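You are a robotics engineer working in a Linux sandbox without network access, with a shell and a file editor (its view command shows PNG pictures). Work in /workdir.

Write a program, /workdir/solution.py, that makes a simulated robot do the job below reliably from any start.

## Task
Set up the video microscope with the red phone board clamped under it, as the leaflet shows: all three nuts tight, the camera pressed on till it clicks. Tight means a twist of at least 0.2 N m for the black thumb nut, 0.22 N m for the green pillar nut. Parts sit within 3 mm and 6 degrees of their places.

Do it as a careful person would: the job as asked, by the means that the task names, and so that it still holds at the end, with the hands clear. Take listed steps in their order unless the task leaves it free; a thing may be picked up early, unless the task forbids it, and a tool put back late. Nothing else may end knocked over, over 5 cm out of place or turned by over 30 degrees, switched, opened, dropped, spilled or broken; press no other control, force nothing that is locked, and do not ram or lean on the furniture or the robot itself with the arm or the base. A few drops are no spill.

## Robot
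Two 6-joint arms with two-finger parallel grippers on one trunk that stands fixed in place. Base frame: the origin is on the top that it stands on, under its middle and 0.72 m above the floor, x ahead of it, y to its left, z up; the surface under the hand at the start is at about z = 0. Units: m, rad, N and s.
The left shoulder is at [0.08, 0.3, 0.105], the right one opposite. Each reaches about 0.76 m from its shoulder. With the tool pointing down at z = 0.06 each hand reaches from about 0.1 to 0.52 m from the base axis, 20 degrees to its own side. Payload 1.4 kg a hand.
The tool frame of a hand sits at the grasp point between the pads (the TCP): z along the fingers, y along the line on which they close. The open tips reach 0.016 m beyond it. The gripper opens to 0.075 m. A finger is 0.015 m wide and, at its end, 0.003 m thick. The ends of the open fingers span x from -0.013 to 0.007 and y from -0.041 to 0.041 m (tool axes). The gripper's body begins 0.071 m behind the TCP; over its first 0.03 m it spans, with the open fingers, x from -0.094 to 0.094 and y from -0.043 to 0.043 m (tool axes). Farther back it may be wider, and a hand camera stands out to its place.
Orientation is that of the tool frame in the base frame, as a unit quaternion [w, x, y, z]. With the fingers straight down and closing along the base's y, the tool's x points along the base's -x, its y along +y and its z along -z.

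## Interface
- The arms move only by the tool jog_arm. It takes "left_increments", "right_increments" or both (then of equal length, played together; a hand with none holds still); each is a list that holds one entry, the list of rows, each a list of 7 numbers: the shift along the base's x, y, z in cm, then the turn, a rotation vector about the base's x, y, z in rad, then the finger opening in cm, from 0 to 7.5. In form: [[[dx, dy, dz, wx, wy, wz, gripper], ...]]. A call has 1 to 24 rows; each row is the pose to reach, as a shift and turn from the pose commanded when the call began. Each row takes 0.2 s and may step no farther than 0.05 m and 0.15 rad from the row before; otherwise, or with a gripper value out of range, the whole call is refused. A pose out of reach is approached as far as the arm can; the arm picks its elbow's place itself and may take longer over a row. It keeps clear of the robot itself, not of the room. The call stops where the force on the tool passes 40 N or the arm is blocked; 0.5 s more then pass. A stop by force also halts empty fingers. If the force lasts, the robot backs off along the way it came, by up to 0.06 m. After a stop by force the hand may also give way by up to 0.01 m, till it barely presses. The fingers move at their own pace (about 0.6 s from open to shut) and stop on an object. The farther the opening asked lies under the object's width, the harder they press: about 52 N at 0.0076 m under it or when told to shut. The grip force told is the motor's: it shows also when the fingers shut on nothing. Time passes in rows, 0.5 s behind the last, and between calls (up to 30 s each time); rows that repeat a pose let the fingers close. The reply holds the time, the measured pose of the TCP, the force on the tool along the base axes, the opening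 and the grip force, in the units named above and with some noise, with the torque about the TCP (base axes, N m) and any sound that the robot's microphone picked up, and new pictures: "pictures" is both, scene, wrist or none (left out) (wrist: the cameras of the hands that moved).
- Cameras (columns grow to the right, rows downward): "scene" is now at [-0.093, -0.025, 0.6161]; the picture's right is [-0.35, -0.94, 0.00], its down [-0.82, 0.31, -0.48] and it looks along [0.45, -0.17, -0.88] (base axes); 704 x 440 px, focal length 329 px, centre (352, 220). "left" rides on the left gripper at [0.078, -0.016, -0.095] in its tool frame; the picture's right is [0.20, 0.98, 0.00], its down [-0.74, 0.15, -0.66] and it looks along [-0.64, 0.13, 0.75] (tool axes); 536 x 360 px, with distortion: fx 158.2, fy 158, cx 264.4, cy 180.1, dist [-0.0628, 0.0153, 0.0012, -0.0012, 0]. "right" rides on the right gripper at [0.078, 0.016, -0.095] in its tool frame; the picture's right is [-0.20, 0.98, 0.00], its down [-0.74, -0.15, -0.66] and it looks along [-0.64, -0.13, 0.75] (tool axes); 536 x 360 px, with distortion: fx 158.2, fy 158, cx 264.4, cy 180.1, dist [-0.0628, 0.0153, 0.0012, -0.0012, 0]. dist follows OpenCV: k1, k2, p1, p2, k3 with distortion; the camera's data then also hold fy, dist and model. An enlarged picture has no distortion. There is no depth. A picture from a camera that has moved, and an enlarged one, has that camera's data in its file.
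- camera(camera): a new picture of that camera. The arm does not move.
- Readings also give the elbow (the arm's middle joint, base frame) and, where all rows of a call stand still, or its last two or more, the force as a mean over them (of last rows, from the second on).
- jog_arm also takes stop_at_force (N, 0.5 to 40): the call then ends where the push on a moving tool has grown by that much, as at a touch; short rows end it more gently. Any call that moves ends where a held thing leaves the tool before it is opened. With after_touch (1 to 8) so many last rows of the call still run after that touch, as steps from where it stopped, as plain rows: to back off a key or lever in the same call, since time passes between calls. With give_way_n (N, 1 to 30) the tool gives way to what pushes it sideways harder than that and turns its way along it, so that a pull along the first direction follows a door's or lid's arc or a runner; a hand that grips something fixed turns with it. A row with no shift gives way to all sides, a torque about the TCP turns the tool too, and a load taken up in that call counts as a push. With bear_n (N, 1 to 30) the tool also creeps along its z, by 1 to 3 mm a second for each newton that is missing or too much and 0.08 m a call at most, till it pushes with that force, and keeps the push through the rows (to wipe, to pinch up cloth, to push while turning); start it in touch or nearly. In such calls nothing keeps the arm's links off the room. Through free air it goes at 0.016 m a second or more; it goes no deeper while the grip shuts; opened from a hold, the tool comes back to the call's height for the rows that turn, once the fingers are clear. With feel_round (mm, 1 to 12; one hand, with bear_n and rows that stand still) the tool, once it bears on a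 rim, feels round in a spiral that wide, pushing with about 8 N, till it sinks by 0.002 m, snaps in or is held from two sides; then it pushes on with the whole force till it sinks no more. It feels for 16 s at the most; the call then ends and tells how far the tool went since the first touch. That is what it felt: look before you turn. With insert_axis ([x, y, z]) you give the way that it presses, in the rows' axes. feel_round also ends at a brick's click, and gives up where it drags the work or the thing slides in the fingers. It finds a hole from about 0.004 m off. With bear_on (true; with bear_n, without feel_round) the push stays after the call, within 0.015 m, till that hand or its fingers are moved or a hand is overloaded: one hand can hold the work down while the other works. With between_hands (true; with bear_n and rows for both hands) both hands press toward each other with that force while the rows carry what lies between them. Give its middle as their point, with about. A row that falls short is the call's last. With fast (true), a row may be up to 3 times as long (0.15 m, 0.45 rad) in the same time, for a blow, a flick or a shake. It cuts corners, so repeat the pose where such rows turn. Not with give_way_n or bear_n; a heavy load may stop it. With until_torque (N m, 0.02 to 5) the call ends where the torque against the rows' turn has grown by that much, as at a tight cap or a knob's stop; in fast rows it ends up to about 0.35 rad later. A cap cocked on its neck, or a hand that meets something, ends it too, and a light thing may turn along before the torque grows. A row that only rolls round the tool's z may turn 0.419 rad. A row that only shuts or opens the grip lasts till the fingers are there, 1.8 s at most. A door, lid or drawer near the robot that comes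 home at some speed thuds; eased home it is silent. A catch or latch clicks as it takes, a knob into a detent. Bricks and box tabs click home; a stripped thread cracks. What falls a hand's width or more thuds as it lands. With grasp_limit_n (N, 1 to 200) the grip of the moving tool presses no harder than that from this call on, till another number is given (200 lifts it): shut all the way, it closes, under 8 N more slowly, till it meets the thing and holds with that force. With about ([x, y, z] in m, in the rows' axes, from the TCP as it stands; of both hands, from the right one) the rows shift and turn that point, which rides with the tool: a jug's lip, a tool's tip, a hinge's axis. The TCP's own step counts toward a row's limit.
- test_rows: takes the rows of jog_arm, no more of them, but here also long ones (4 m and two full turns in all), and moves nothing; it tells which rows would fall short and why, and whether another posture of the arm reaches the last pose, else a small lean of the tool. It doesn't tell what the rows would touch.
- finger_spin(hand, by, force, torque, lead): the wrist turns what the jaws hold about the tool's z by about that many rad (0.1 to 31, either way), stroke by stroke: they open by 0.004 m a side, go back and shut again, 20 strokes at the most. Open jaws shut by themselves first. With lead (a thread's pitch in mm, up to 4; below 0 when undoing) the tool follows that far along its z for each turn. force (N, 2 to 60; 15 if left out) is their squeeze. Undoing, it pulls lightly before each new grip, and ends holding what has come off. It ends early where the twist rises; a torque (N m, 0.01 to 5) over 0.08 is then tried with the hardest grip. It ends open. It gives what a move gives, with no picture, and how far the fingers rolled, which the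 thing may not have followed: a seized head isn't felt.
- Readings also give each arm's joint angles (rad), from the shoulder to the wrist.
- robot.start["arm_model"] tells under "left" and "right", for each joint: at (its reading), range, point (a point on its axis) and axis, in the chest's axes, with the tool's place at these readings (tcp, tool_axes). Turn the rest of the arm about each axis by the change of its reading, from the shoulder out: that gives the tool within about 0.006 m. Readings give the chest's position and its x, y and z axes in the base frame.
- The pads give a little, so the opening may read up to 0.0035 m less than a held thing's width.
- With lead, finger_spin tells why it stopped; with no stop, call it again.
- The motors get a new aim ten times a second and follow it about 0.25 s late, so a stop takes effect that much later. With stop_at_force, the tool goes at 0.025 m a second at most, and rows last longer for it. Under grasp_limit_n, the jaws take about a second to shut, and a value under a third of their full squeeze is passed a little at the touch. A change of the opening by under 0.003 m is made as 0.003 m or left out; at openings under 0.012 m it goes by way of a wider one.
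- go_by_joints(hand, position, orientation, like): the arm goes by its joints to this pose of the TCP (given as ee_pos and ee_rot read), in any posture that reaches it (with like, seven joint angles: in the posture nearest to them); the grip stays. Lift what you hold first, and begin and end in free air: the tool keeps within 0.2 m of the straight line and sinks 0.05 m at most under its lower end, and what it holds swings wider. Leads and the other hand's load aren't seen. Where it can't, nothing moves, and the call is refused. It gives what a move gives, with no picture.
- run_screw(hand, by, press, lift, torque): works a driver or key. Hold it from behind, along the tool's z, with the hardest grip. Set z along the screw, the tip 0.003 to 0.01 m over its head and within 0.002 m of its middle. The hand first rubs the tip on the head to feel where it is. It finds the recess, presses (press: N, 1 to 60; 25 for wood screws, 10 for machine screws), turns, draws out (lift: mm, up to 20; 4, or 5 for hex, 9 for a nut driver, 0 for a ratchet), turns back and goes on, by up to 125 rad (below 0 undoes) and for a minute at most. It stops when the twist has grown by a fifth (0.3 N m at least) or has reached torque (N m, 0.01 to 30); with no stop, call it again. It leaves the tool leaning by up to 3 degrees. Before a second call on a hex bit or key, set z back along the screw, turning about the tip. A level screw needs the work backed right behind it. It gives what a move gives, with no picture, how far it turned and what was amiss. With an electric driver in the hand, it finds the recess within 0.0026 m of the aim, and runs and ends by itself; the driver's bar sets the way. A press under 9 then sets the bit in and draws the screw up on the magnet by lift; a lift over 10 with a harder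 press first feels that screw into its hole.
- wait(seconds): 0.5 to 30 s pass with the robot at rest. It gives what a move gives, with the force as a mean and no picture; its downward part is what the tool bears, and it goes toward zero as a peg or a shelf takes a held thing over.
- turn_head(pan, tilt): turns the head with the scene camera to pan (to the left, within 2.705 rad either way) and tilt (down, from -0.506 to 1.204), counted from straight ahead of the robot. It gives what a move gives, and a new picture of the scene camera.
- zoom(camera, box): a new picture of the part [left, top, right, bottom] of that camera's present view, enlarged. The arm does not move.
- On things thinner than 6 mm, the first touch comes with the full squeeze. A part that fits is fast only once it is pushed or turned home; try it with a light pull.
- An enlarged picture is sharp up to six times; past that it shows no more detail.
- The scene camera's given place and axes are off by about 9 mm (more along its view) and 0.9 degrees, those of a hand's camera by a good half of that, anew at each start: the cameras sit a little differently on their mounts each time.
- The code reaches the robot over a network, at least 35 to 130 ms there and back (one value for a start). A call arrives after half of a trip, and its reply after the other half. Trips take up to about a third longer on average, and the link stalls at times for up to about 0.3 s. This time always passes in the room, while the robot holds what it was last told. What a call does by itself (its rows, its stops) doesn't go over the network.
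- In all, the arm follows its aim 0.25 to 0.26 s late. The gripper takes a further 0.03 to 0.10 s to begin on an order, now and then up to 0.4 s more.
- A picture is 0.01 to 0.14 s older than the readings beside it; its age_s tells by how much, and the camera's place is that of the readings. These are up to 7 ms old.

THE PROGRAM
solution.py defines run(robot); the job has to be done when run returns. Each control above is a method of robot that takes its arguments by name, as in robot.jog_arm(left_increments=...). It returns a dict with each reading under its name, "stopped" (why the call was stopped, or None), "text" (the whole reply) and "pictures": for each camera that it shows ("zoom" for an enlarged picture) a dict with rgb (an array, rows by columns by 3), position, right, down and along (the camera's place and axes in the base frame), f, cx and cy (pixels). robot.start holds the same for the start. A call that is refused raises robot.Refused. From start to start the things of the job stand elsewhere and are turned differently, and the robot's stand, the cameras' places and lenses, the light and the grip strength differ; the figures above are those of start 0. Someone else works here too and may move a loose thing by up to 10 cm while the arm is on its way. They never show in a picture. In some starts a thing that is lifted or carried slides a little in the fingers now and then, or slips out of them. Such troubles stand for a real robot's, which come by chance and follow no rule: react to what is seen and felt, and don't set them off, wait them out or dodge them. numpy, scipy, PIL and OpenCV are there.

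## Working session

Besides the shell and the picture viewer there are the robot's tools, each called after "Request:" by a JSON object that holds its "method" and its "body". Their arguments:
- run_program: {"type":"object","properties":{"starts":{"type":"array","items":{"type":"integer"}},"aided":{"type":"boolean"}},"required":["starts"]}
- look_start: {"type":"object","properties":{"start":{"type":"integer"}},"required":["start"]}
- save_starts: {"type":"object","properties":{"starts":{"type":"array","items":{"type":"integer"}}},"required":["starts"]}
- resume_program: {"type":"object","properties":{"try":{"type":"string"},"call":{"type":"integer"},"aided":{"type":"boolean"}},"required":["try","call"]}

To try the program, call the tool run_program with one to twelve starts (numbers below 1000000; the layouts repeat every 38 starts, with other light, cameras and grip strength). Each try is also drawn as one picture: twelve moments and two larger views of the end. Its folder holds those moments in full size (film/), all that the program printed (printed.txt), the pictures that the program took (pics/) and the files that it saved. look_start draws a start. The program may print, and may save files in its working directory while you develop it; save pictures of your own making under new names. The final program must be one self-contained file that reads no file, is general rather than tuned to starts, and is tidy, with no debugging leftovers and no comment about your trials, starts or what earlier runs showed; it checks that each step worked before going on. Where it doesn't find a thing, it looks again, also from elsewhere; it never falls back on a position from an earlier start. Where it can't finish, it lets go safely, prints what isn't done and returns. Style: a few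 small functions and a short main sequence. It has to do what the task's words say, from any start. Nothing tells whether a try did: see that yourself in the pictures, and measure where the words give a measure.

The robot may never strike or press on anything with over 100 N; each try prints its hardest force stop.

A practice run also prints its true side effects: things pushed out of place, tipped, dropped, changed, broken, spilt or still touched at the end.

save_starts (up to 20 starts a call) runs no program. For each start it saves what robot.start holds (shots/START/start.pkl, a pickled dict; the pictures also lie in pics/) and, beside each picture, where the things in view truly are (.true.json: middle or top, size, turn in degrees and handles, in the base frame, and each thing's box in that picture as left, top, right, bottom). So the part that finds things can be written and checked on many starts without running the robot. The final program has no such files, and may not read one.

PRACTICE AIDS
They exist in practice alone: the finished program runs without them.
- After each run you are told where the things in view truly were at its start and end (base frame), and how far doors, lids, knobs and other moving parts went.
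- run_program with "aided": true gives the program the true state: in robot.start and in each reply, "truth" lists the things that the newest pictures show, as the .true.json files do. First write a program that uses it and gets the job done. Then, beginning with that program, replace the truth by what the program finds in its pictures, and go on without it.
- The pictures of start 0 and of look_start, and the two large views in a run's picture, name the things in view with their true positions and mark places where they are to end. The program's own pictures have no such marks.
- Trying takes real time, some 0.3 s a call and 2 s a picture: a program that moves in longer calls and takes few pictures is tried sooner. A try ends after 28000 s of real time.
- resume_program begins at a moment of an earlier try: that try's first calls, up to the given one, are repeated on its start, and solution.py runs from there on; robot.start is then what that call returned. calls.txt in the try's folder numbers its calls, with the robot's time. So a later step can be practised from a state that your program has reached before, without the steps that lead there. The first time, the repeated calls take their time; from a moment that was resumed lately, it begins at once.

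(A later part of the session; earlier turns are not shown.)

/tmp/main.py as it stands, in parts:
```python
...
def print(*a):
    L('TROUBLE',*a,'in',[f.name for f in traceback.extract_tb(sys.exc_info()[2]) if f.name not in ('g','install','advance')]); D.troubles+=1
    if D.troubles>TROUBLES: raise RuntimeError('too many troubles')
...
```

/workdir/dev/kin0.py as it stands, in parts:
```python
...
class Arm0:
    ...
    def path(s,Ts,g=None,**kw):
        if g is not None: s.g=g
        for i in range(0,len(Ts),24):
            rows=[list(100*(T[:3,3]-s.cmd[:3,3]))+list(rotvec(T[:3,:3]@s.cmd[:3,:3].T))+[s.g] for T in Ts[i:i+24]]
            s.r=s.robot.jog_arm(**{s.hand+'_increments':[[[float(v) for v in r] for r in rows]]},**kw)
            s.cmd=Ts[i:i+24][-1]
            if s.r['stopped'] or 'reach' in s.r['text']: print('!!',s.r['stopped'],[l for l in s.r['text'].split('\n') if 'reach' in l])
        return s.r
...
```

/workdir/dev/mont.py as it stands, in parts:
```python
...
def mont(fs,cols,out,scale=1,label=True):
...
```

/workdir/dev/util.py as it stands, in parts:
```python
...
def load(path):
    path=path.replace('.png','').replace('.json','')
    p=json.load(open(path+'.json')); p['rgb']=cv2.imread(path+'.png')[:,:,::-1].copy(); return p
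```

```bash
cd /workdir && awk -F'[][ ]' '$2>=404 && $2<=470' runs/040_start9/dbg.txt | cut -c1-190 | head -90
```

```text
[405 900s]   grip (38,) width 38.1 squeeze 0.1
[406 902s] ===== long spacer right pinch 0 tilt 60 drop 24 sweep 0 cost 1.6  from [241.  89.   0.] cpu 1
[409 911s]   grip (43,) width 42.9 squeeze 0.1
[412 917s] see#209 r long spacer: ok sc 0.97 n 116 moved (3.5 2.6 3.0 | 0.8 0.2 -0.5) sd (3.3 3.4 3.1 | 0.6 0.4 2.6) px/mm 3.4
[413 920s]   settle r 1 calls, miss (0.2 0.2 -0.2 | -0.5 -0.7 0.1) F [-0.5  0.  -1. ] sag 
[414 920s] see#210 r long spacer: ok sc 1.00 n 117 moved (-1.6 0.7 0.4 | 0.2 0.2 -0.1) sd (1.6 1.6 1.0 | 0.3 0.3 1.3) px/mm 3.5
[415 923s]   settle r 1 calls, miss (0.5 0.8 0.3 | -0.2 -0.7 0.2) F [0.4 1.2 0.3] sag 
[416 924s]   grip (0, 200) width 29.3 squeeze 58.2
[418 926s] see#211 r long spacer: ok sc 0.96 n 109 moved (-0.4 0.6 -0.0 | 1.1 0.4 -0.4) sd (0.7 1.1 1.0 | 1.0 0.7 0.4) px/mm 3.4
[419 926s] see#212 s long spacer: ok sc 1.00 n 43 moved (0.5 -2.5 -1.1 | -0.7 0.3 0.1) sd (1.8 1.6 1.4 | 0.6 0.5 0.5) px/mm 2.6
[419 926s] in hand (0.9 0.6 -0.7 | -0.1 -0.1 0.7)
[421 930s] see#213 r stand: ok sc 0.67 n 58 moved (-5.6 -0.8 0.5 | -0.2 -0.1 -0.2) sd (2.7 3.8 2.1 | 0.6 0.4 0.5) px/mm 6.9
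[422 930s] see#214 r stand: ok sc 0.71 n 60 moved (-0.4 3.2 0.9 | -0.1 -0.1 -2.1) sd (0.8 1.4 0.5 | 0.4 0.3 0.5) px/mm 8.7
[422 930s] see#215 r long spacer: ok sc 0.94 n 91 moved (0.5 -0.0 0.0 | 0.2 -0.6 -0.1) sd (0.8 0.3 0.6 | 0.3 0.9 0.3) px/mm 1.9
[424 932s] see#216 s stand: NO sc 0.00 n 0 moved (0.0 0.0 0.0 | 0.0 0.0 0.0) sd (1.6 1.9 0.4 | 0.2 0.2 0.5) px/mm 2.6
[424 932s] see#217 s long spacer: NO sc 0.00 n 0 moved (0.0 0.0 0.0 | 0.0 0.0 0.0) sd (1.5 1.9 0.6 | 0.4 0.7 0.5) px/mm 2.8
[426 937s]   settle r 2 calls, miss (-1.0 0.9 0.6 | -0.1 0.0 -0.0) F [ 0.6 -1.  -0.3] sag [-1. -8.  0. -0. -1.  7.]
[427 937s] see#218 r stand: ok sc 0.80 n 80 moved (1.5 2.0 1.6 | -0.3 0.1 -0.8) sd (1.3 1.8 0.8 | 0.4 0.3 0.4) px/mm 4.4
[428 937s] see#219 r stand: ok sc 0.78 n 86 moved (-1.1 -0.1 0.6 | -0.1 0.3 -0.0) sd (0.9 0.9 0.4 | 0.3 0.3 0.4) px/mm 5.5
[428 937s] see#220 r long spacer: ok sc 0.94 n 94 moved (0.2 -0.1 0.0 | -0.0 -0.3 -0.2) sd (0.8 0.3 0.6 | 0.3 0.9 0.4) px/mm 2.0
[429 937s] see#221 s stand: NO sc 0.00 n 0 moved (0.0 0.0 0.0 | 0.0 0.0 0.0) sd (1.6 1.7 0.5 | 0.2 0.2 0.5) px/mm 2.6
[429 937s] see#222 s long spacer: NO sc 0.00 n 0 moved (0.0 0.0 0.0 | 0.0 0.0 0.0) sd (1.5 1.8 0.6 | 0.3 0.7 0.5) px/mm 2.7
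[432 945s]   settle r 3 calls, miss (1.7 -0.1 1.0 | 0.4 -0.3 -0.4) F [ 1.  -0.7 -0.2] sag [  1. -11.   5.  15. -18.   8.]
[433 951s] WIGGLE long ros (1.7 0.9 156.6 | 0.6 -0.6 0.1) level 157.0 rest 24.0 F [ 0.7 -0.2  1.4]
[437 959s]   settle r 3 calls, miss (1.3 -0.7 1.4 | 0.2 -0.6 -0.4) F [3.4 0.  0.1] sag [  4. -12.  10.  25. -34.   9.]
[438 964s] WIGGLE long hop (1.1 -0.1 157.6 | 0.2 -0.7 -0.1) level 157.0 rest 24.0 F [ 1.6 -0.7  4.3]
[440 966s] see#223 r stand: ok sc 0.91 n 79 moved (-3.0 2.4 -0.5 | -0.0 0.0 -1.2) sd (1.3 1.6 0.9 | 0.3 0.3 0.4) px/mm 4.9
[441 966s] see#224 r stand: ok sc 0.93 n 78 moved (-0.3 -0.0 0.1 | 0.0 0.1 0.1) sd (0.8 0.8 0.4 | 0.2 0.3 0.4) px/mm 7.6
[441 966s] see#225 r long spacer: ok sc 0.91 n 115 moved (-0.1 -0.2 -0.0 | -0.1 0.1 -0.1) sd (0.8 0.3 0.6 | 0.4 1.0 0.4) px/mm 2.4
[442 966s] see#226 s stand: NO sc 0.13 n 16 moved (2.5 -5.2 0.3 | -0.3 -0.1 -0.7) sd (1.6 1.7 0.5 | 0.2 0.2 0.5) px/mm 2.6
[442 966s] see#227 s long spacer: NO sc 0.00 n 0 moved (0.0 0.0 0.0 | 0.0 0.0 0.0) sd (1.5 1.8 0.6 | 0.3 0.7 0.5) px/mm 2.6
[445 973s]   settle r 3 calls, miss (4.8 -2.4 2.1 | 0.6 -0.8 -1.2) F [ 6.4 -0.9 -1.7] sag [  4. -23.  10.  60. -40.   0.]
[446 979s] WIGGLE long ros (5.5 -4.0 160.1 | 0.7 -1.6 -1.0) level 157.0 rest 24.0 F [6.7 0.2 1.4]
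[450 987s]   settle r 3 calls, miss (3.7 -6.5 2.3 | -0.7 -0.6 -1.5) F [ 5.1 -1.  -0.9] sag [  4. -21.  13.  50. -40.   1.]
[451 992s] WIGGLE long hop (4.4 -7.0 156.4 | -0.4 -0.8 -1.1) level 157.0 rest 24.0 F [4.2 1.  1.9]
[455 1001s]   settle r 3 calls, miss (5.0 -7.1 0.7 | -0.7 -0.4 -1.5) F [ 6.3 -0.2 -1.8] sag [  4. -25.   9.  52. -40.   5.]
[456 1006s] WIGGLE long ros (4.5 -7.1 160.0 | 0.2 -1.3 -1.3) level 157.0 rest 24.0 F [ 6.5 -0.8  1.1]
[458 1007s] see#228 r stand: ok sc 0.88 n 78 moved (-0.6 1.0 0.7 | 0.1 -0.2 -0.4) sd (1.4 1.8 1.0 | 0.3 0.3 0.4) px/mm 5.2
[459 1007s] see#229 r stand: ok sc 0.89 n 89 moved (-0.5 0.3 0.2 | -0.0 0.2 -0.2) sd (0.8 0.6 0.4 | 0.2 0.3 0.3) px/mm 7.8
[459 1007s] see#230 r long spacer: ok sc 0.94 n 107 moved (0.4 -0.3 0.0 | -0.3 -0.3 -0.1) sd (0.8 0.3 0.6 | 0.4 0.9 0.4) px/mm 2.3
[460 1007s] see#231 s stand: NO sc 0.18 n 12 moved (1.1 -5.5 0.1 | -0.3 -0.0 -0.8) sd (1.6 1.6 0.5 | 0.2 0.2 0.4) px/mm 2.6
[460 1007s] see#232 s long spacer: NO sc 0.00 n 0 moved (0.0 0.0 0.0 | 0.0 0.0 0.0) sd (1.4 1.7 0.6 | 0.4 0.7 0.4) px/mm 2.6
[463 1014s]   settle r 3 calls, miss (3.6 -6.4 1.8 | -0.7 -0.5 -1.2) F [ 5.1 -0.5 -1.2] sag [  4. -25.  11.  41. -40.   6.]
[464 1020s] WIGGLE long hop (5.7 -6.8 157.7 | 0.1 -1.0 -0.8) level 157.0 rest 24.0 F [ 4.8 -1.   0.7]
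[468 1028s]   settle r 3 calls, miss (4.8 -8.0 1.6 | -1.1 -0.8 -1.7) F [ 5.8 -1.4 -1. ] sag [  4. -24.   6.  38. -40.   5.]
[469 1033s] WIGGLE long ros (5.2 -6.5 160.3 | -0.3 -1.7 -1.5) level 157.0 rest 24.0 F [ 6.5 -0.5  1.3]
```

```bash
cd /workdir/runs/040_start9 && python3 ../../dev/mont.py 3 0.75 s0213.jpg s0214.jpg s0216.jpg s0218.jpg s0219.jpg s0221.jpg s0223.jpg s0225.jpg s0226.jpg && ls /workdir/m.png; cat ../../dev/mont.py
```

```text
/workdir/m.png
import cv2, numpy as np, sys, glob
def mont(fs,cols,out,scale=1,label=True):
    ims=[]
    for f in fs:
        im=cv2.imread(f) if isinstance(f,str) else f
        if scale!=1: im=cv2.resize(im,None,fx=scale,fy=scale,interpolation=cv2.INTER_AREA if scale<1 else cv2.INTER_CUBIC)
        if label and isinstance(f,str): cv2.putText(im,f.split('/')[-1][:-4],(4,14),0,0.45,(0,0,255),1)
        ims.append(im)
    H=max(i.shape[0] for i in ims); W=max(i.shape[1] for i in ims)
    rows=-(-len(ims)//cols); big=np.zeros((rows*H,cols*W,3),np.uint8)
    for k,im in enumerate(ims): big[k//cols*H:k//cols*H+im.shape[0],k%cols*W:k%cols*W+im.shape[1]]=im
    cv2.imwrite(out,big)
if __name__=='__main__':
    mont(sys.argv[3:],int(sys.argv[1]),'/workdir/m.png',float(sys.argv[2]))
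```

View /workdir/m.png

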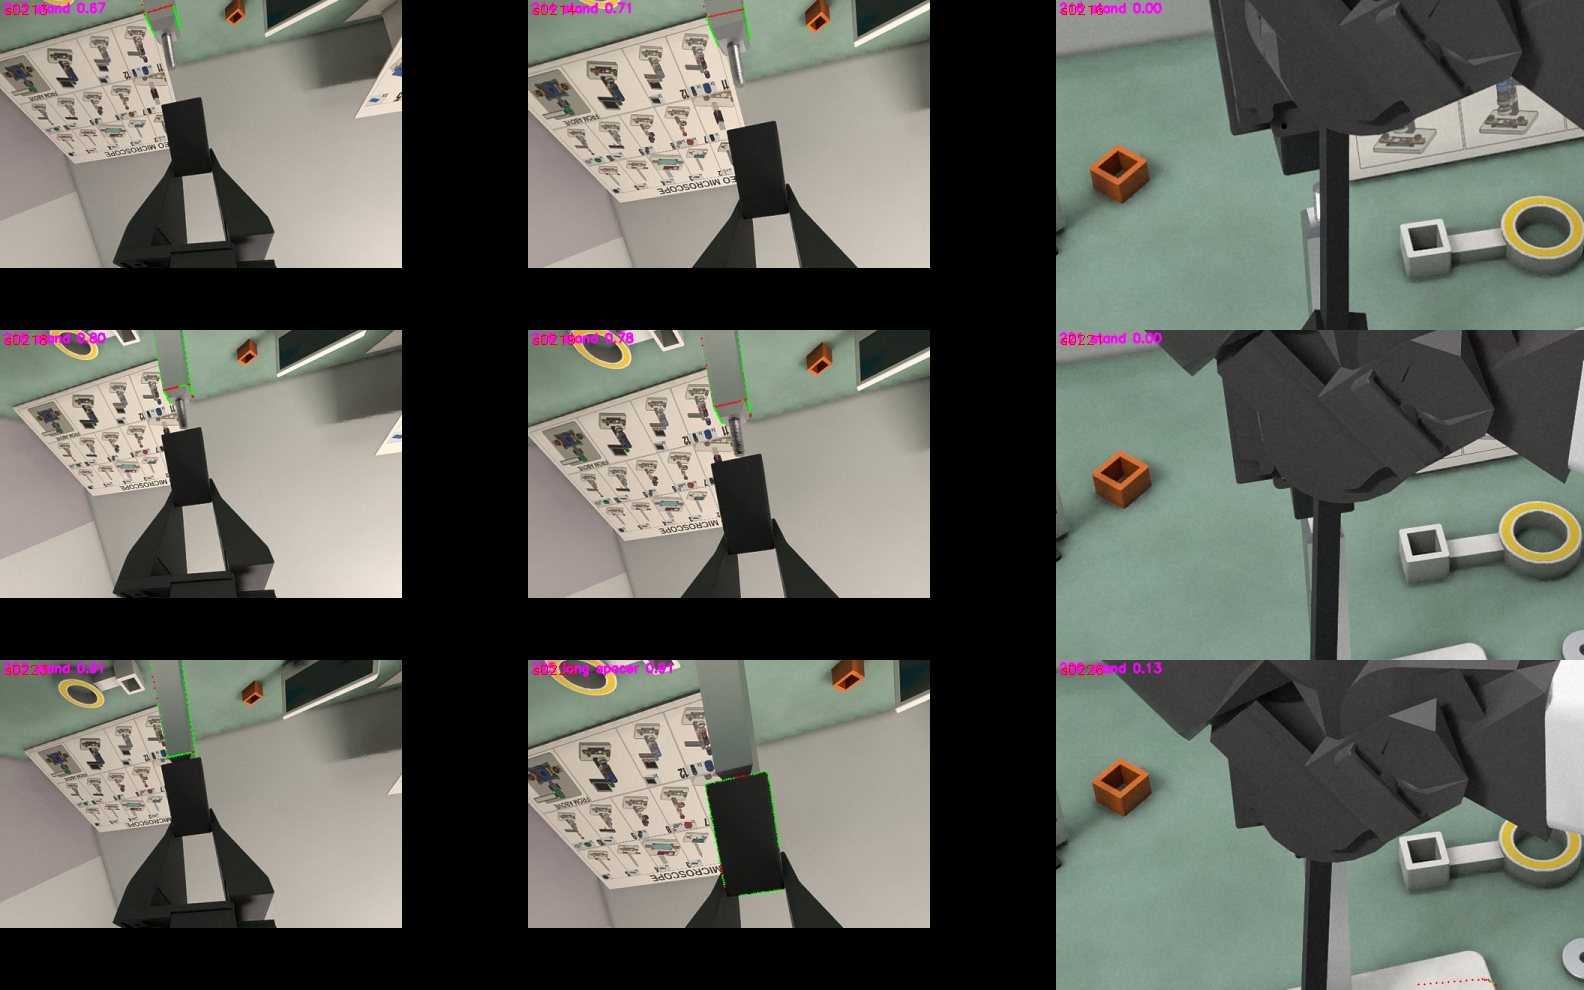

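```bash
cd /workdir && awk -F'[][ ]' '$2>=1258 && $2<=1280' runs/040_start15/dbg.txt | cut -c1-170 | grep -v "find merit" | head -40; awk -F'[][ ]' '$2>=1440 && $2<=1570' runs/040_start15/dbg.txt | cut -c1-170 | grep -v "find merit" | head -75
```

```text
[1258 2605s] see#164 l stand: ok sc 0.91 n 463 moved (-2.1 0.2 3.6 | 0.0 0.1 -0.3) sd (2.4 2.6 1.8 | 0.5 0.5 0.5) px/mm 1.3
[1258 2605s] see#165 l right thumb nut: ok sc 0.74 n 51 moved (-1.5 -0.1 0.7 | -1.4 1.5 0.5) sd (0.8 0.7 1.2 | 1.2 1.2 1.2) px/mm 1.1
[1259 2605s] see#166 s stand: ok sc 0.96 n 364 moved (0.1 -0.1 -0.2 | 0.0 0.1 -0.0) sd (0.2 0.1 0.3 | 0.2 0.2 0.2) px/mm 1.5
[1259 2605s] see#167 s right thumb nut: NO sc 0.00 n 0 moved (0.0 0.0 0.0 | 0.0 0.0 0.0) sd (0.6 0.3 0.7 | 0.8 0.7 1.1) px/mm 1.5
[1260 2605s] RESULT right thumb nut True (-1.0 -0.2 0.2 | -1.3 1.7 0.6) TRUE [30. 45.]
[1260 2605s] CHECKPOINT 6 1260
[1260 2605s] ===== long spacer left pinch 0 tilt 20 drop 0 sweep 0 cost 0.6 STOPOVER [150. -50.] from [548. 116.   0.] cpu 4
[1262 2612s]   grip (43,) width 43.4 squeeze 0.1
[1264 2621s] MOVED long black spacer [505.  81.  28.] [0.0, 0.055]
[1265 2621s] MOVED long black spacer [494.  67.  28.] [0.0, 0.055]
[1265 2621s] see#168 l long spacer: NO sc 0.00 n 249 moved (-0.3 0.3 -0.4 | 0.0 0.1 0.0) sd (2.8 3.0 2.7 | 0.4 0.5 1.3) px/mm 3.6
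[1265 2621s] TROUBLE the long spacer is not where it was; trying again in ['fetch']
[1266 2623s] MOVED long black spacer [483.  53.  28.] [0.0, 0.055]
[1266 2623s] SEARCH long spacer
[1268 2623s] FOUND long spacer [489.  35.   0.] views 1
[1268 2623s] ===== long spacer left pinch 0 tilt 40 drop 72 sweep 0 cost 2.0  from [489.  35.   0.] cpu 1
[1269 2628s] MOVED long black spacer [467.  31.  28.] [0.0, 0.055]
[1270 2628s] see#169 l long spacer: NO sc 0.32 n 188 moved (-0.1 -6.5 0.3 | 0.4 -0.3 -0.4) sd (3.3 3.5 3.0 | 0.5 0.5 1.4) px/mm 3.5
[1270 2628s] TROUBLE the long spacer is not where it was; trying again in ['fetch']
[1271 2630s] SEARCH long spacer
[1273 2630s] FOUND long spacer [470.  14.  -0.] views 1
[1273 2630s] ===== long spacer right pinch 0 tilt 30 drop 0 sweep 0 cost 1.4 STOPOVER [150. 110.] from [470.  14.  -0.] cpu 7
[1276 2646s]   grip (43,) width 43.1 squeeze 0.0
[1278 2651s] see#170 r long spacer: NO sc 0.00 n 0 moved (0.0 0.0 0.0 | 0.0 0.0 0.0) sd (3.8 3.7 2.9 | 0.5 0.6 1.5) px/mm 3.5
[1278 2651s] TROUBLE the long spacer is not where it was; trying again in ['fetch']
[1279 2653s] SEARCH long spacer
[1441 2924s] FOUND long spacer [470.  12.   0.] views 5
[1441 2924s] ===== long spacer left pinch 0 tilt 20 drop 0 sweep 0 cost 2.0 STOPOVER [150. -50.] from [470.  12.   0.] cpu 8
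[1443 2936s]   grip (43,) width 43.1 squeeze 0.0
[1445 2941s] see#171 l long spacer: ok sc 0.89 n 231 moved (-1.9 4.0 2.7 | -0.1 0.3 0.4) sd (3.5 3.4 2.5 | 0.5 0.5 1.3) px/mm 3.7
[1446 2944s]   settle l 1 calls, miss (-2.3 0.3 -1.1 | 0.3 0.4 0.8) F [ 0.2 -1.   0.2] sag 
[1447 2944s] see#172 l long spacer: ok sc 0.89 n 196 moved (-1.0 0.2 -0.2 | -0.1 0.2 -0.2) sd (1.4 1.6 0.9 | 0.3 0.3 1.2) px/mm 3.6
[1450 2951s]   settle l 3 calls, miss (0.4 0.4 -0.1 | -0.2 0.0 0.1) F [0.  0.2 0.2] sag [ 3.  2. -7.  1.  5. 12.]
[1451 2953s]   grip (0, 200) width 29.1 squeeze 57.7
[1453 2954s] see#173 l long spacer: ok sc 0.82 n 206 moved (0.2 -1.1 -0.2 | -0.5 -0.3 0.1) sd (0.4 1.3 1.0 | 1.1 0.4 0.4) px/mm 3.6
[1454 2954s] see#174 s long spacer: ok sc 0.90 n 42 moved (2.7 1.7 4.3 | -0.4 -0.6 -0.5) sd (2.2 2.6 2.0 | 0.4 0.4 0.5) px/mm 2.9
[1454 2954s] in hand (-1.1 0.0 0.6 | -0.1 -0.5 0.2)
[1457 2966s] see#175 l long spacer: ok sc 0.82 n 232 moved (0.0 -0.3 -0.5 | 0.5 -0.0 0.1) sd (0.2 0.4 0.3 | 0.3 0.2 0.3) px/mm 3.5
[1458 2969s]   settle l 1 calls, miss (-1.4 0.8 -1.6 | 0.6 0.2 0.7) F [ 0.1 -0.9 -0.3] sag 
[1461 2973s]   grip (38,) width 38.1 squeeze 0.1
[1462 2974s] ===== long spacer left pinch 0 tilt 60 drop 24 sweep 0 cost 1.7  from [149. -54.   0.] cpu 1
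[1464 2978s]   grip (43,) width 43.1 squeeze 0.0
[1466 2981s] see#176 l long spacer: ok sc 0.99 n 119 moved (0.5 -1.0 0.4 | -0.1 1.0 0.7) sd (3.3 3.2 2.9 | 0.5 0.5 2.6) px/mm 3.5
[1467 2984s]   settle l 1 calls, miss (-1.7 0.1 -0.9 | 0.2 0.6 0.5) F [-0.1  0.6 -0.3] sag 
[1468 2984s] see#177 l long spacer: ok sc 1.00 n 121 moved (-0.6 -1.2 0.9 | -0.2 0.3 -0.5) sd (1.6 2.2 1.1 | 0.3 0.3 1.6) px/mm 3.5
[1471 2991s]   settle l 3 calls, miss (-0.5 0.1 -0.8 | 0.3 0.3 0.0) F [ 0.1  0.4 -0.7] sag [ 4. -5.  2. -3.  6. 14.]
[1472 2993s]   grip (0, 200) width 29.1 squeeze 56.7
[1474 2994s] see#178 l long spacer: ok sc 0.96 n 122 moved (-0.1 -0.8 0.5 | -0.7 0.1 0.1) sd (0.4 1.2 1.0 | 1.1 0.4 0.4) px/mm 3.5
[1475 2994s] FAR #179 s long spacer 0.56/153 -> 0.85/150 (-3.5 -4.6 -5.9 | 0.7 0.4 0.0)
[1475 2994s] see#179 s long spacer: ok sc 0.85 n 150 moved (-3.5 -4.6 -5.9 | 0.7 0.4 0.0) sd (2.0 11.2 9.5 | 11.5 0.5 0.6) px/mm 3.3
[1475 2994s] in hand (1.8 -0.1 7.4 | -0.1 -0.4 -0.3)
[1477 2999s] FAR #180 l stand 0.64/70 -> 0.81/59 (-4.5 -12.5 0.6 | 0.4 -0.2 -9.9)
[1477 2999s] see#180 l stand: ok sc 0.81 n 59 moved (-4.5 -12.5 0.6 | 0.4 -0.2 -9.9) sd (6.6 7.2 2.2 | 0.6 0.4 5.7) px/mm 3.6
[1478 2999s] see#181 l stand: ok sc 0.73 n 65 moved (-0.4 -1.5 0.2 | -0.3 -0.1 0.6) sd (1.0 1.2 0.6 | 0.4 0.3 0.5) px/mm 5.0
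[1478 2999s] see#182 l long spacer: ok sc 0.93 n 86 moved (-4.4 0.4 6.3 | 0.1 0.6 0.2) sd (1.7 0.4 2.6 | 0.4 0.8 0.4) px/mm 1.9
[1480 3001s] see#183 s stand: NO sc 0.00 n 0 moved (0.0 0.0 0.0 | 0.0 0.0 0.0) sd (2.1 2.1 0.8 | 0.2 0.2 0.5) px/mm 2.7
[1480 3001s] see#184 s long spacer: NO sc 0.00 n 0 moved (0.0 0.0 0.0 | 0.0 0.0 0.0) sd (1.9 2.0 1.0 | 0.4 1.6 0.5) px/mm 3.0
[1483 3009s]   settle l 3 calls, miss (0.5 -0.3 -0.0 | -0.3 0.0 -0.1) F [ 0.1 -0.2 -1.2] sag [  3.  -4.   1. -15.  -1.  16.]
[1484 3009s] see#185 l stand: ok sc 0.68 n 79 moved (-2.3 -5.8 -2.1 | -0.9 0.5 1.1) sd (2.0 2.8 1.7 | 0.5 0.3 0.5) px/mm 3.4
[1485 3009s] see#186 l stand: ok sc 0.63 n 88 moved (-0.1 -2.1 -0.3 | -0.7 0.4 0.2) sd (1.0 0.9 0.5 | 0.3 0.3 0.4) px/mm 4.9
[1485 3009s] see#187 l long spacer: ok sc 0.94 n 90 moved (0.2 -0.1 0.1 | -0.2 -0.8 -0.2) sd (1.0 0.3 0.6 | 0.4 1.7 0.4) px/mm 2.0
[1486 3009s] see#188 s stand: NO sc 0.00 n 0 moved (0.0 0.0 0.0 | 0.0 0.0 0.0) sd (2.1 2.0 0.8 | 0.2 0.2 0.5) px/mm 3.0
[1486 3009s] see#189 s long spacer: NO sc 0.00 n 0 moved (0.0 0.0 0.0 | 0.0 0.0 0.0) sd (2.0 2.0 1.0 | 0.3 1.1 0.5) px/mm 3.2
[1487 3012s]   settle l 1 calls, miss (0.3 -0.4 -0.9 | -0.3 0.1 0.1) F [ 1.   0.6 -0.9] sag [  3.  -4.   1. -15.  -1.  16.]
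[1488 3018s] WIGGLE long ros (-1.6 -1.1 150.3 | -0.1 0.1 -0.3) level 157.0 rest 0.0 F [ 1.7 -2.2  0.9]
[1489 3020s]     slide: off (-1.5 -1.0 140.6 | 0.1 0.3 -0.2) aim [-0.2  0.1 -0.4] F [ 0.5 -1.1  0.1] T  w 29.1
[1490 3021s]     slide: off (-1.5 -1.7 130.8 | 0.0 0.2 -0.2) aim [-0.1  0.6 -0.2] F [ 0.7 -0.8 -0.3] T  w 29.1
[1491 3023s]     slide: off (-1.1 -1.7 120.9 | -0.0 0.2 -0.2) aim [-0.3 -0.1 -0.1] F [ 0.9 -0.4  1.2] T  w 29.1
[1492 3024s]     slide: off (-0.9 -4.0 113.3 | -0.5 -0.1 -0.3) aim [-0.   1.8 -2.4] F [ 1.  -3.1  0.6] T  w 29.1
[1493 3026s]     slide: off (-0.8 -4.4 105.9 | -0.8 0.0 -0.3) aim [-0.2  0.1 -2.6] F [ 0.5  0.9 -0.2] T  w 29.1
[1494 3027s]     slide: off (-0.7 -5.6 100.3 | -1.2 -0.1 -0.3) aim [-0.1  0.9 -4.4] F [-0.8 -0.9  0.6] T  w 29.1
[1495 3028s]     slide: off (-0.4 -6.1 94.3 | -1.6 -0.2 -0.4) aim [-0.2  0.2 -4. ] F [ 0.1 -0.8  0.8] T  w 29.1
[1496 3030s]     slide: off (-0.1 -8.9 89.3 | -2.2 -0.6 -0.6) aim [ 0.   2.1 -5. ] F [ 1.3 -1.   0.9] T  w 29.1
[1497 3031s]     slide: off (1.5 -11.2 83.9 | -3.1 -0.8 -0.4) aim [-1.4  1.5 -4.5] F [-0.7  0.3 -0.8] T  w 29.1
[1498 3032s]     slide: off (2.5 -13.9 80.1 | -3.9 -1.2 -0.6) aim [-0.7  2.  -6.2] F [-1.2 -0.6  0.3] T  w 29.1
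[1499 3034s]   grip (0, 4) width 29.8 squeeze 7.3
[1500 3039s] ROCK long ros (-2.6 -17.0 68.8 | -4.4 -0.1 -0.6) level 157.0 rest 0.0 F [ 0.3 -0.9 -0.1]
[1501 3041s]     slide: off (-5.0 -17.4 58.8 | -4.4 0.3 -0.4) aim [ 1.9  0.3 -0. ] F [-0.4 -0.7 -0.1] T  w 29.8
[1502 3043s]     slide: off (-6.8 -16.1 48.2 | -4.6 0.6 -0.2) aim [ 1.7 -1.4  0.6] F [-0.4 -0.4  1.4] T  w 29.8
[1503 3045s]     slide: off (-8.7 -16.2 38.1 | -4.8 1.2 0.1) aim [ 1.4 -0.1  0. ] F [-0.9 -0.1  0.4] T  w 29.8
[1504 3047s]     slide: off (-10.4 -16.1 28.1 | -5.1 1.5 0.3) aim [ 1.5 -0.3  0. ] F [ 0.7 -0.2  0.8] T  w 29.8
[1505 3049s]     slide: off (-10.8 -14.8 17.3 | -5.2 1.8 0.8) aim [ 0.1 -1.4  0.8] F [-0.8  2.2  0. ] T  w 29.8
[1506 3050s]     slide: off (-13.4 -14.4 6.7 | -5.4 2.4 1.0) aim [ 2.1 -0.7  0.6] F [-0.1 -0.3 -1. ] T  w 29.8
[1507 3052s]     slide: off (-11.7 -17.7 4.5 | -6.5 1.9 1.3) aim [-1.2  2.4 -7.4] F [-0.3  0.   2.2] T  w 29.8
[1508 3055s]   grip (0, 4) width 29.8 squeeze 7.0
[1509 3060s] ROCK long ros (-10.2 -19.7 4.9 | -7.4 1.3 2.0) level 157.0 rest 0.0 F [ 1.  -0.5  1.3]
[1510 3061s]     slide: off (-9.2 -23.2 4.7 | -8.7 0.5 2.3) aim [-0.3  2.4 -7.5] F [-1.6  2.9  1.3] T  w 29.8
[1511 3063s]   grip (0, 4) width 29.8 squeeze 7.6
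[1512 3068s] ROCK long ros (-7.6 -24.4 5.5 | -9.7 -0.2 3.2) level 157.0 rest 0.0 F [ 0.  -1.1  1.1]
[1513 3070s]     slide: off (-6.6 -27.6 5.4 | -10.8 -0.7 3.7) aim [-0.6  2.3 -8.2] F [-0.9  0.3  2.5] T  w 29.8
[1514 3072s]   grip (0, 4) width 29.8 squeeze 7.2
[1515 3077s] ROCK long ros (-5.3 -29.7 5.4 | -11.5 -1.1 4.5) level 157.0 rest 0.0 F [ 0.4 -1.4  0.5]
[1515 3077s]    SLIDE 27 drop 5
[1517 3079s]   grip (38,) width 37.8 squeeze 0.1
[1519 3080s] see#190 l stand: NO sc 0.35 n 260 moved (-1.1 -0.2 0.3 | 1.3 -0.1 -1.0) sd (1.5 1.9 1.4 | 0.4 0.3 0.4) px/mm 1.5
[1519 3080s] see#191 l long spacer: ok sc 0.65 n 41 moved (-8.1 -8.7 3.0 | -3.3 0.3 -2.9) sd (1.7 2.1 2.1 | 1.2 1.2 1.2) px/mm 1.2
[1520 3080s] see#192 s stand: NO sc 0.10 n 162 moved (0.5 -0.3 0.1 | 0.3 -0.1 -0.9) sd (2.0 1.9 0.8 | 0.2 0.2 0.5) px/mm 1.5
[1520 3080s] see#193 s long spacer: NO sc 0.00 n 0 moved (0.0 0.0 0.0 | 0.0 0.0 0.0) sd (2.1 2.3 1.8 | 0.6 1.5 1.1) px/mm 1.4
[1522 3087s] see#194 l stand: NO sc 0.00 n 0 moved (0.0 0.0 0.0 | 0.0 0.0 0.0) sd (4.6 4.0 3.2 | 0.4 0.6 0.7) px/mm 42.2
[1522 3087s] see#195 l long spacer: NO sc 0.00 n 0 moved (0.0 0.0 0.0 | 0.0 0.0 0.0) sd (4.6 4.3 4.0 | 1.2 1.3 1.3) px/mm 42.2
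[1523 3087s] see#196 s stand: NO sc 0.19 n 530 moved (-2.0 -2.8 -0.0 | 0.0 -0.0 0.4) sd (2.0 1.9 0.8 | 0.2 0.2 0.5) px/mm 1.5
```

```bash
cd /workdir && cat dev/src/20_vision.py dev/src/25_search.py
```

```text
# ---------------------------------------------------------------- fitting models to pictures

def told_pose(picture):
    """Where the robot says that the picture was taken from."""
    return pose(1000 * np.array(picture['position']), rot(rotvec(np.array([picture['right'], picture['down'], picture['along']]).T)))


class View:
    """An undistorted picture and the pose T of its camera."""

    def __init__(self, picture, T=None):
        self.f, self.centre = picture['f'], np.array([picture['cx'], picture['cy']]) - 0.5
        self.told = told_pose(picture)
        self.T = self.told if T is None else T
        self.rgb, self.size = picture['rgb'], np.array(picture['rgb'].shape[1::-1])

    def project(self, points):
        v = (points - self.T[:3, 3]) @ self.T[:3, :3]
        return self.f * v[..., :2] / np.maximum(v[..., 2:], 1e-3) + self.centre

    def rays(self, pixels):
        v = (np.asarray(pixels, float) - self.centre) / self.f
        return unit(np.concatenate([v, np.ones_like(v[..., :1])], -1)) @ self.T[:3, :3].T

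    def on_level(self, pixels, z):
        rays = self.rays(pixels)
        return self.T[:3, 3] + rays * (z - self.T[2, 3]) / np.minimum(rays[..., 2:], -1e-3)

    def scale(self, point):
        """Pixels per mm at that point."""
        return self.f / max((point - self.T[:3, 3]) @ self.T[:3, 2], 20.0)

    def inside(self, pixels, margin=3):
        return ((pixels > margin) & (pixels < self.size - 1 - margin)).all(-1)

    def colours(self, pixels, blur=0.7):
        """The blurred picture's colours at a table of pixels."""
        at = np.clip(pixels, 0, self.size - 1)
        lo, hi = np.maximum(at.min((0, 1)) - 3 * blur - 2, 0).astype(int), (at.max((0, 1)) + 3 * blur + 3).astype(int)
        crop = cv2.GaussianBlur(self.rgb[lo[1]:hi[1], lo[0]:hi[0]].astype(np.float32), (0, 0), blur)
        return cv2.remap(crop, (at - lo).astype(np.float32), None, cv2.INTER_LINEAR, borderMode=cv2.BORDER_REPLICATE)


class Edges:
    """Those edge points of a shape at pose T that the view should show, and the change of colour across each."""

    def __init__(self, view, shape, T, others=(), most=420):
        eye = apply(inv(T), view.T[:3, 3])
        sight = unit(shape.points - eye)
        front1, front2 = dots(sight, shape.n1) < 0, dots(sight, shape.n2) < 0
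        outline = front1 != front2
        clear = (shape.points[:, 2] > 0.2) | (T[2, 3] > 9.5)        # a contact shadow blurs the foot of what rests
        rows = np.flatnonzero(clear & (outline | (front1 & (dots(shape.n1, shape.n2) < 0.85))))
        rows = rows[view.inside(view.project(apply(T, shape.points[rows])), 4)]
        reach = np.cumsum(shape.length[rows] * np.linalg.norm(np.cross(shape.along[rows], sight[rows]), axis=1))
        step = max(3.0 / view.scale(apply(T, shape.middle)), reach[-1] / (2 * most) if len(rows) else 0)
        rows = rows[np.diff(reach // step, prepend=0) > 0]
        both = shape.n1[rows] + shape.n2[rows]
        grazed = unit(np.cross(shape.along[rows], sight[rows]))
        grazed = np.where(outline[rows, None], grazed * np.sign(dots(grazed, both))[:, None], unit(both))
        rounding = shape.fillet[rows, None] * (grazed - both / (1 + dots(shape.n1[rows], shape.n2[rows]))[:, None])
        sharp = apply(T, shape.points[rows])
        pixels = view.project(sharp)
        tangent = unit(view.project(sharp + 0.1 * shape.along[rows] @ T[:3, :3].T) - pixels)
        normal = tangent[:, ::-1] * (1, -1)
        rays = view.rays(np.concatenate([pixels, pixels + 1.6 * normal, pixels - 1.6 * normal]))
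        depth, colour, owner = (a.reshape(3, len(rows), *a.shape[1:]) for a in cast([(shape, T), *others], view.T[:3, 3], rays))
        distance = np.linalg.norm(sharp - view.T[:3, 3], axis=1)
        hidden = (depth[0] < distance - 0.6) | ((owner[1:] > 0) & (depth[1:] < distance - 3)).any(0)
        change = colour[1] - colour[2]
        plain = shape.metal[rows] | (np.linalg.norm(change, axis=1) > 0.16 * colour[1:].mean((0, 2)) + 8)
        keep = ~hidden & plain & (owner[1:] == 0).any(0)
        self.view, self.rows, self.normal, self.change = view, rows[keep], normal[keep], change[keep]
        self.local, self.metal = (shape.points[rows] + rounding)[keep], shape.metal[rows[keep]]

    def match(self, steps):
        """How far these steps of colour across the edges go the expected way; on bare metal any way will do."""
        along = np.maximum(dots(steps, unit(self.change)[:, None]), 0)
        return np.where(self.metal[:, None], np.linalg.norm(steps, axis=2), along)

    def jacobian(self, T):
        """Pixels of the points, and how they shift across their edges as T is moved."""
        view, points = self.view, apply(T, self.local)
        v = (points - view.T[:3, 3]) @ view.T[:3, :3]
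        slope = np.c_[self.normal, -dots(self.normal, v[:, :2]) / v[:, 2]] * view.f / v[:, 2:] @ view.T[:3, :3].T
        return view.project(points), np.c_[slope, np.cross(points - T[:3, 3], slope)]

    def response(self, pixels, half, blur):
        """How much the picture looks like the expected edge at pixels (points x places x 2); may exceed 1."""
        across = half * self.normal[:, None]
        a, b = self.view.colours(pixels + across, blur), self.view.colours(pixels - across, blur)
        return self.match(a - b) ** 2 / (np.linalg.norm(a - b, axis=2) + 1e-3) / (6 + 0.075 * (a + b).mean(2))

    def peaks(self, T, reach):
        """Offsets across each edge at which the picture has an edge like it, and their weights."""
        pixels, _ = self.jacobian(T)
        steps = np.arange(-reach, reach + 1.0)
        line = pixels[:, None] + steps[None, :, None] * self.normal[:, None]
        sideways = (self.normal[:, ::-1] * (1.5, -1.5))[:, None]
        profile = sum(np.split(self.view.colours(np.concatenate([line - sideways, line, line + sideways])), 3)) / 3
        slope = profile[:, 2:] - profile[:, :-2]
        along = self.match(slope)
        left, mid, right = along[:, :-2], along[:, 1:-1], along[:, 2:]
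        strength = mid ** 2 / (np.linalg.norm(slope[:, 1:-1], axis=2) + 1e-3) / (5 + 0.1 * profile[:, 2:-2].mean(2))
        weight = np.where((mid >= left) & (mid > right), strength ** 2 / (1 + strength ** 2), 0)
        offset = steps[2:-2] + np.clip((right - left) / (2 * (2 * mid - left - right) + 1e-6), -0.5, 0.5)
        best = np.argsort(-weight, axis=1)[:, :5]
        return pixels, np.take_along_axis(offset, best, 1), np.take_along_axis(weight, best, 1)


@dataclass
class Fit:
    T: np.ndarray
    score: float = 0.0                                      # share of the expected edges that were found
    count: int = 0                                          # edge points in sight
    middle: np.ndarray = None                               # where those lie
    info: np.ndarray = None                                 # inverse covariance from the picture
    pull: np.ndarray = None                                 # info times the move that the picture alone asks for


def search_near(view, shape, T, cov, others):
    """The best pose on a grid over what cov allows round T, and the grid's step in pixels."""
    edges = Edges(view, shape, T, others, most=45)
    if len(edges.local) < 6:
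        return T, 0.0
    root = np.linalg.cholesky(cov)
    _, sizes, ways = np.linalg.svd(edges.jacobian(T)[1] @ root / math.sqrt(len(edges.local)), full_matrices=False)
    step = 2.5
    while np.prod(2 * np.round(3.2 * sizes / step) + 1) > 4000:
        step *= 1.2
    grid = np.meshgrid(*[np.arange(-n, n + 1) * step / max(size, 1e-6) for size in sizes for n in [round(3.2 * size / step)]])
    grid = np.stack(grid, -1).reshape(-1, 6)
    moves, points = grid @ ways @ root.T, apply(T, edges.local)[:, None]
    response = edges.response(view.project(points + moves[:, :3] + np.cross(moves[:, 3:], points - T[:3, 3])), 0.7 * step, round(step) / 2)
    best = np.argmax((response ** 2 / (1 + response ** 2)).mean(0) - 0.006 * dots(grid, grid))
    return moved(T, moves[best]), step


def refine(view, shape, T, prior, cov, others=(), reaches=(10, 5)):
    """Moves T till the shape's edges lie on those of the picture; prior and cov tell what was known before."""
    stiffness = np.linalg.inv(cov)
    for reach in reaches:
        edges = Edges(view, shape, T, others)
        if len(edges.local) < 6:
            return Fit(T)
        (_, offset, weight), J, move = edges.peaks(T, reach + 2), edges.jacobian(T)[1], np.zeros(6)
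        noise = (0.3 ** 2 + (0.08 * view.scale(apply(T, edges.local.mean(0)))) ** 2) * max(1, len(J) / 25)
        for sigma in np.geomspace(max(reach / 2.5, 1.2), 0.9, 7):
            miss = offset - (J @ move)[:, None]
            like = weight * np.exp(-0.5 * (miss / sigma) ** 2)
            share = like / (like.sum(1, keepdims=True) + 0.12) / (noise * sigma)
            info, pull = (J.T * share.sum(1)) @ J, J.T @ (share * miss).sum(1)
            step = np.linalg.solve(info + stiffness, pull + stiffness @ (gap(T, prior) - move))
            move += step
        T = moved(T, move)
    support = np.minimum((weight * np.exp(-0.5 * (miss / 1.3) ** 2)).max(1) / 0.6, 1)
    return Fit(T, float(support.mean()), len(support), apply(T, edges.local.mean(0)), info, pull - info @ step)


def locate(view, shape, T, cov, others):
    """Fits the shape to the picture, wherever cov allows it to be round T."""
    start, step = search_near(view, shape, T, cov, others)
    return refine(view, shape, start, T, cov, others, (round(2 * step) + 2, 5))


# ---------------------------------------------------------------- finding things by colour and outline

def tones(rgb):
    """Colours as two ratios and a brightness, all logarithmic."""
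    v = np.log(np.asarray(rgb, np.float32) + 15)
    return np.stack([v[..., 0] - v[..., 1], v[..., 2] - v[..., 1], v.max(-1)], -1)


def likeness(seen, expected):
    """How well tones agree, from 0 to 1; shade and shine change a colour's depth more than its hue."""
    d, depth = seen - expected, np.hypot(expected[..., 0], expected[..., 1])
    width = 0.085 + 0.07 * (expected[..., 2] < 4.35)
    deeper = dots(d[..., :2], unit(expected[..., :2])) ** 2
    hue = (dots(d[..., :2], d[..., :2]) - deeper) / (width + 0.17 * depth) ** 2
    return np.exp(-0.5 * (hue + deeper / (width + 0.36 * depth) ** 2 + (d[..., 2] / 0.5) ** 2))


def is_mat(seen):
    d = seen - tones(TABLE_COLOUR)
    return (np.hypot(d[..., 0], d[..., 1]) < 0.075) & (d[..., 2] > -0.9) & (d[..., 2] < 0.4)


TABLE_GRID = np.array([(x, y, 0.0) for x in range(-60, 760, 20) for y in range(-900, 700, 20)])


class Survey:
    """A wide view of the table, and which of its pixels show the bare mat, the robot, or a thing already found."""

    def __init__(self, camera, view, robot_bodies):
        self.camera, self.view, self.bodies = camera, view, robot_bodies
        self.robot = np.zeros(view.rgb.shape[:2], bool)
        for shape, T in robot_bodies:
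            for solid in shape.solids:
                self.robot |= self.outline(solid, T, 3)
        colours = self.lookup(view.rgb, view.project(TABLE_GRID[view.inside(view.project(TABLE_GRID))]))
        mat = TABLE_COLOUR
        for width in (0.09, 0.06, 0.04):
            alike = colours[np.hypot(*(tones(colours) - tones(mat))[:, :2].T) < width]
            mat = np.median(alike, axis=0) if len(alike) else mat
        self.rgb = cv2.transform(cv2.GaussianBlur(view.rgb, (0, 0), 1.0), np.diag(TABLE_COLOUR / mat))
        self.mat = np.concatenate([is_mat(tones(rows)) for rows in np.array_split(self.rgb, 12)])
        self.explained, self.covered = self.robot.copy(), np.zeros_like(self.robot)

    def outline(self, solid, T, margin):
        mask, corners = np.zeros(self.robot.shape, np.uint8), apply(T, solid.corners)
        corners = corners[(corners - self.view.T[:3, 3]) @ self.view.T[:3, 2] > 15]
        if len(corners):
            hull = cv2.convexHull(np.clip(self.view.project(corners), -20000, 20000).astype(np.int32))
            cv2.fillConvexPoly(mask, hull, 1)
            cv2.polylines(mask, [hull], True, 1, int(2 * margin * self.view.scale(corners.mean(0))) + 1)
        return mask > 0

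    def explain(self, shape, T):
        for solid in shape.solids:
            mask = self.outline(solid, T, 4)
            self.covered |= mask
            self.explained[mask] |= likeness(tones(self.rgb[mask]), tones(0.85 * solid.colour)) > 0.1

    def lookup(self, image, pixels):
        at = np.clip(np.round(pixels).astype(int), 0, self.view.size - 1)
        return image[at[..., 1], at[..., 0]]

    def candidates(self, shape, rest, turns, most):
        """Places where the shape's colours fill the space over its footprint and the mat lies round it, the likeliest first."""
        middle, cells = apply(rest, shape.middle), int(1.3 * shape.radius / 3) + 4
        patch = np.stack(np.meshgrid(*[3.0 * np.arange(-cells, cells + 1)] * 2, [-3000]), -1).reshape(-1, 3)
        depth = cast([(shape, rest)], middle + 3000 * UP, unit(patch))[0].reshape(2 * cells + 1, -1)
        footprint = np.isfinite(depth)
        height = np.median(shape.middle[2] + 3000 - depth[footprint])
        grid = np.stack(np.meshgrid(np.arange(-80, 800, 3.0), np.arange(-950, 750, 3.0), rest[2, 3]), -1)[:, :, 0]
        colours = {tuple(solid.colour) for solid in shape.solids if solid.radius > 0.3 * shape.radius} - {BRIGHT}
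        like, mat, sighted = np.ones(grid.shape[:2], np.float32), np.zeros(grid.shape[:2], np.float32), False
        for share in (0.2, 0.5, 0.85) if height > 12 else (0.7,):
            pixels = self.view.project(grid + UP * share * height)
            seen, bare = tones(self.lookup(self.rgb, pixels)), self.lookup(self.mat, pixels)
            known = ~self.lookup(self.explained, pixels) & self.view.inside(pixels)
            alike = np.max([likeness(seen, tones(0.85 * np.array(colour))) for colour in colours], 0)
            like = np.where(known, np.minimum(like, ndimage.grey_closing(2 * alike * ~bare, 3)), like)
            mat, sighted = np.maximum(mat, np.where(known, bare, 0.4)), sighted | known
        away = 3 * ndimage.distance_transform_edt(~footprint) - 0.2 * height
        strength = np.zeros(like.shape)
        for turn in turns:
            inner, rim = (ndimage.rotate(mask / mask.sum(), -math.degrees(turn), reshape=False, order=1) for mask in (footprint, (away > 2) & (away < 11)))
            filled, unseen = cv2.filter2D(like * sighted, -1, inner), cv2.filter2D(np.float32(~sighted), -1, inner)
            filled += np.minimum(0.4 * unseen, filled) - 0.7 * cv2.filter2D(like * sighted, -1, rim)
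            strength = np.maximum(strength, filled * np.minimum(1.6 * cv2.filter2D(mat, -1, rim), 1))
        peaks = (strength == ndimage.maximum_filter(strength, int(shape.radius / 3) + 3)) & (strength > max(0.05, 0.3 * strength.max()))
        return grid[peaks][np.argsort(-strength[peaks])[:most]]

    def agreement(self, shape, T, shifts):
        """How much the picture looks like the shape at T, for each of these level shifts."""
        view, middle = self.view, apply(T, shape.middle)
        corners, rim = view.project(apply(T, shape.corners)), 5 * view.scale(middle)
        lo, hi = corners.min(0) - rim, corners.max(0) + rim
        step = math.sqrt(np.prod(hi - lo) / 400)
        pixels = np.stack(np.meshgrid(np.arange(lo[0], hi[0], step), np.arange(lo[1], hi[1], step)), -1)
        _, colour, owner = cast([(shape, T)], view.T[:3, 3], view.rays(pixels.reshape(-1, 2)))
        inside = (owner == 0).reshape(pixels.shape[:2])
        distance, nearest = ndimage.distance_transform_edt(~inside, return_indices=True)
        used = distance <= max(rim / step, 1)
        expected, inside = tones(colour).reshape(*inside.shape, 3)[nearest[0], nearest[1]][used], inside[used]
        at = pixels[used] + (view.project(middle + shifts) - view.project(middle))[:, None]
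        like = likeness(tones(self.lookup(self.rgb, at)), expected) * ~self.lookup(self.mat, at)
        like = np.where(self.lookup(self.explained, at) | ~view.inside(at, 0), 0.25, like)
        return like[:, inside].mean(1) - 0.7 * like[:, ~inside].mean(1)

    def find(self, shape, rest, symmetry, others, most=6):
        """The best fit of a shape that lies as rest says, turned any way, with its merit."""
        reach = np.linspace(-1, 1, 9) * max(0.22 * shape.radius, 6)
        shifts = np.array([(x, y, 0) for x in reach for y in reach])
        turns = np.arange(0, 2 * PI / symmetry - 0.01, min(11 / shape.radius, 0.26))
        guesses = []
        for place in self.candidates(shape, rest, turns, most):
            for turn in turns:
                T = pose(R=rz(turn)) @ rest
                T[:2, 3] += (place - apply(T, shape.middle))[:2]
                agreement = self.agreement(shape, T, shifts)
                guesses.append((agreement.max(), pose(shifts[agreement.argmax()]) @ T))
        best, tried = (0.0, None), []
        for _, T in sorted(guesses, key=lambda guess: -guess[0]):
            if len(tried) < 6 and all(norm(gap(T, U) * (1, 1, 1, 0, 0, 30)) > 14 for U in tried):
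                tried.append(T)
                T = pose(shifts[self.agreement(shape, T, shifts).argmax()]) @ T
                doubt = max(2.5, 0.04 * shape.radius)
                fit = locate(self.view, shape, T, spread((doubt, doubt, 2), (0.012, 0.012, 0.07 if len(turns) > 1 else 0.001)), others)
                merit = fit.score * self.agreement(shape, fit.T, np.zeros((1, 3)))[0] * (fit.count > 12)
                best = max(best, (merit, fit), key=lambda found: found[0])
        return best
```

```bash
cd /workdir && awk -F'[][ ]' '$2>=170 && $2<=250' runs/040_start15/dbg.txt | cut -c1-150 | grep -v "see#" | tail -22; cat > /tmp/v.py <<'E'
import pickle,sys,cv2,numpy as np
sys.path.insert(0,'/workdir/dev')
from mont import mont
V=pickle.load(open(sys.argv[1]+'/views.pkl','rb'))
ims=[]
for k in map(int,sys.argv[2:]):
    v=V[k]; im=cv2.imdecode(v['rgb'],1); im=cv2.resize(im,(800,500),interpolation=cv2.INTER_AREA); cv2.putText(im,f"{k} {v['cam']}",(4,18),0,0.6,(255,0,255),2); ims.append(im)
print(len(V)); mont(ims,2,'/workdir/m.png')
E
cp /tmp/v.py dev/views.py; python3 dev/views.py runs/040_start15 0 4 6 7
```

```text
[183 308s] RESULT left gold clamp True (-0.1 -0.3 0.8 | 1.7 -0.1 1.2) TRUE [22. 30.]
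[183 308s] CHECKPOINT 3 183
[183 308s] SEARCH right gold clamp
[185 308s]   find merit 0.01 [555. -40.  -3.]
[190 319s]   find merit 0.17 [391. 565.  -1.]
[199 324s]   find merit 0.22 [390. 564.   1.]
[209 331s]   find merit 0.05 [126.  32.  -0.]
[211 340s]   grip (75.0,) width 75.0 squeeze 0.0
[214 344s]   find merit 0.03 [607. -48.  -1.]
[217 350s]   find merit 0.03 [542. -56.  -1.]
[221 361s]   find merit 0.07 [ 156. -467.    0.]
[225 375s]   find merit 0.03 [-57. 502.   0.]
[228 382s]   find merit 0.03 [-61. 436.  -2.]
[231 390s]   find merit 0.01 [ 573. -122.   -3.]
[235 401s]   find merit 0.10 [ 145. -460.    1.]
[238 414s] MOVED red thumb nut [390. 510.   8.] [0.0, 0.015]
[239 414s]   find merit 0.29 [393. 553.   0.]
[243 424s]   find merit 0.03 [-52. 545.   0.]
[247 435s]   find merit 0.00 None
[247 435s] TROUBLE the right gold clamp is not to be found; trying again in ['find_again', 'find_again']
[247 435s] SEARCH right gold clamp
[249 435s]   find merit 0.06 [702. 436.  -2.]
322
```

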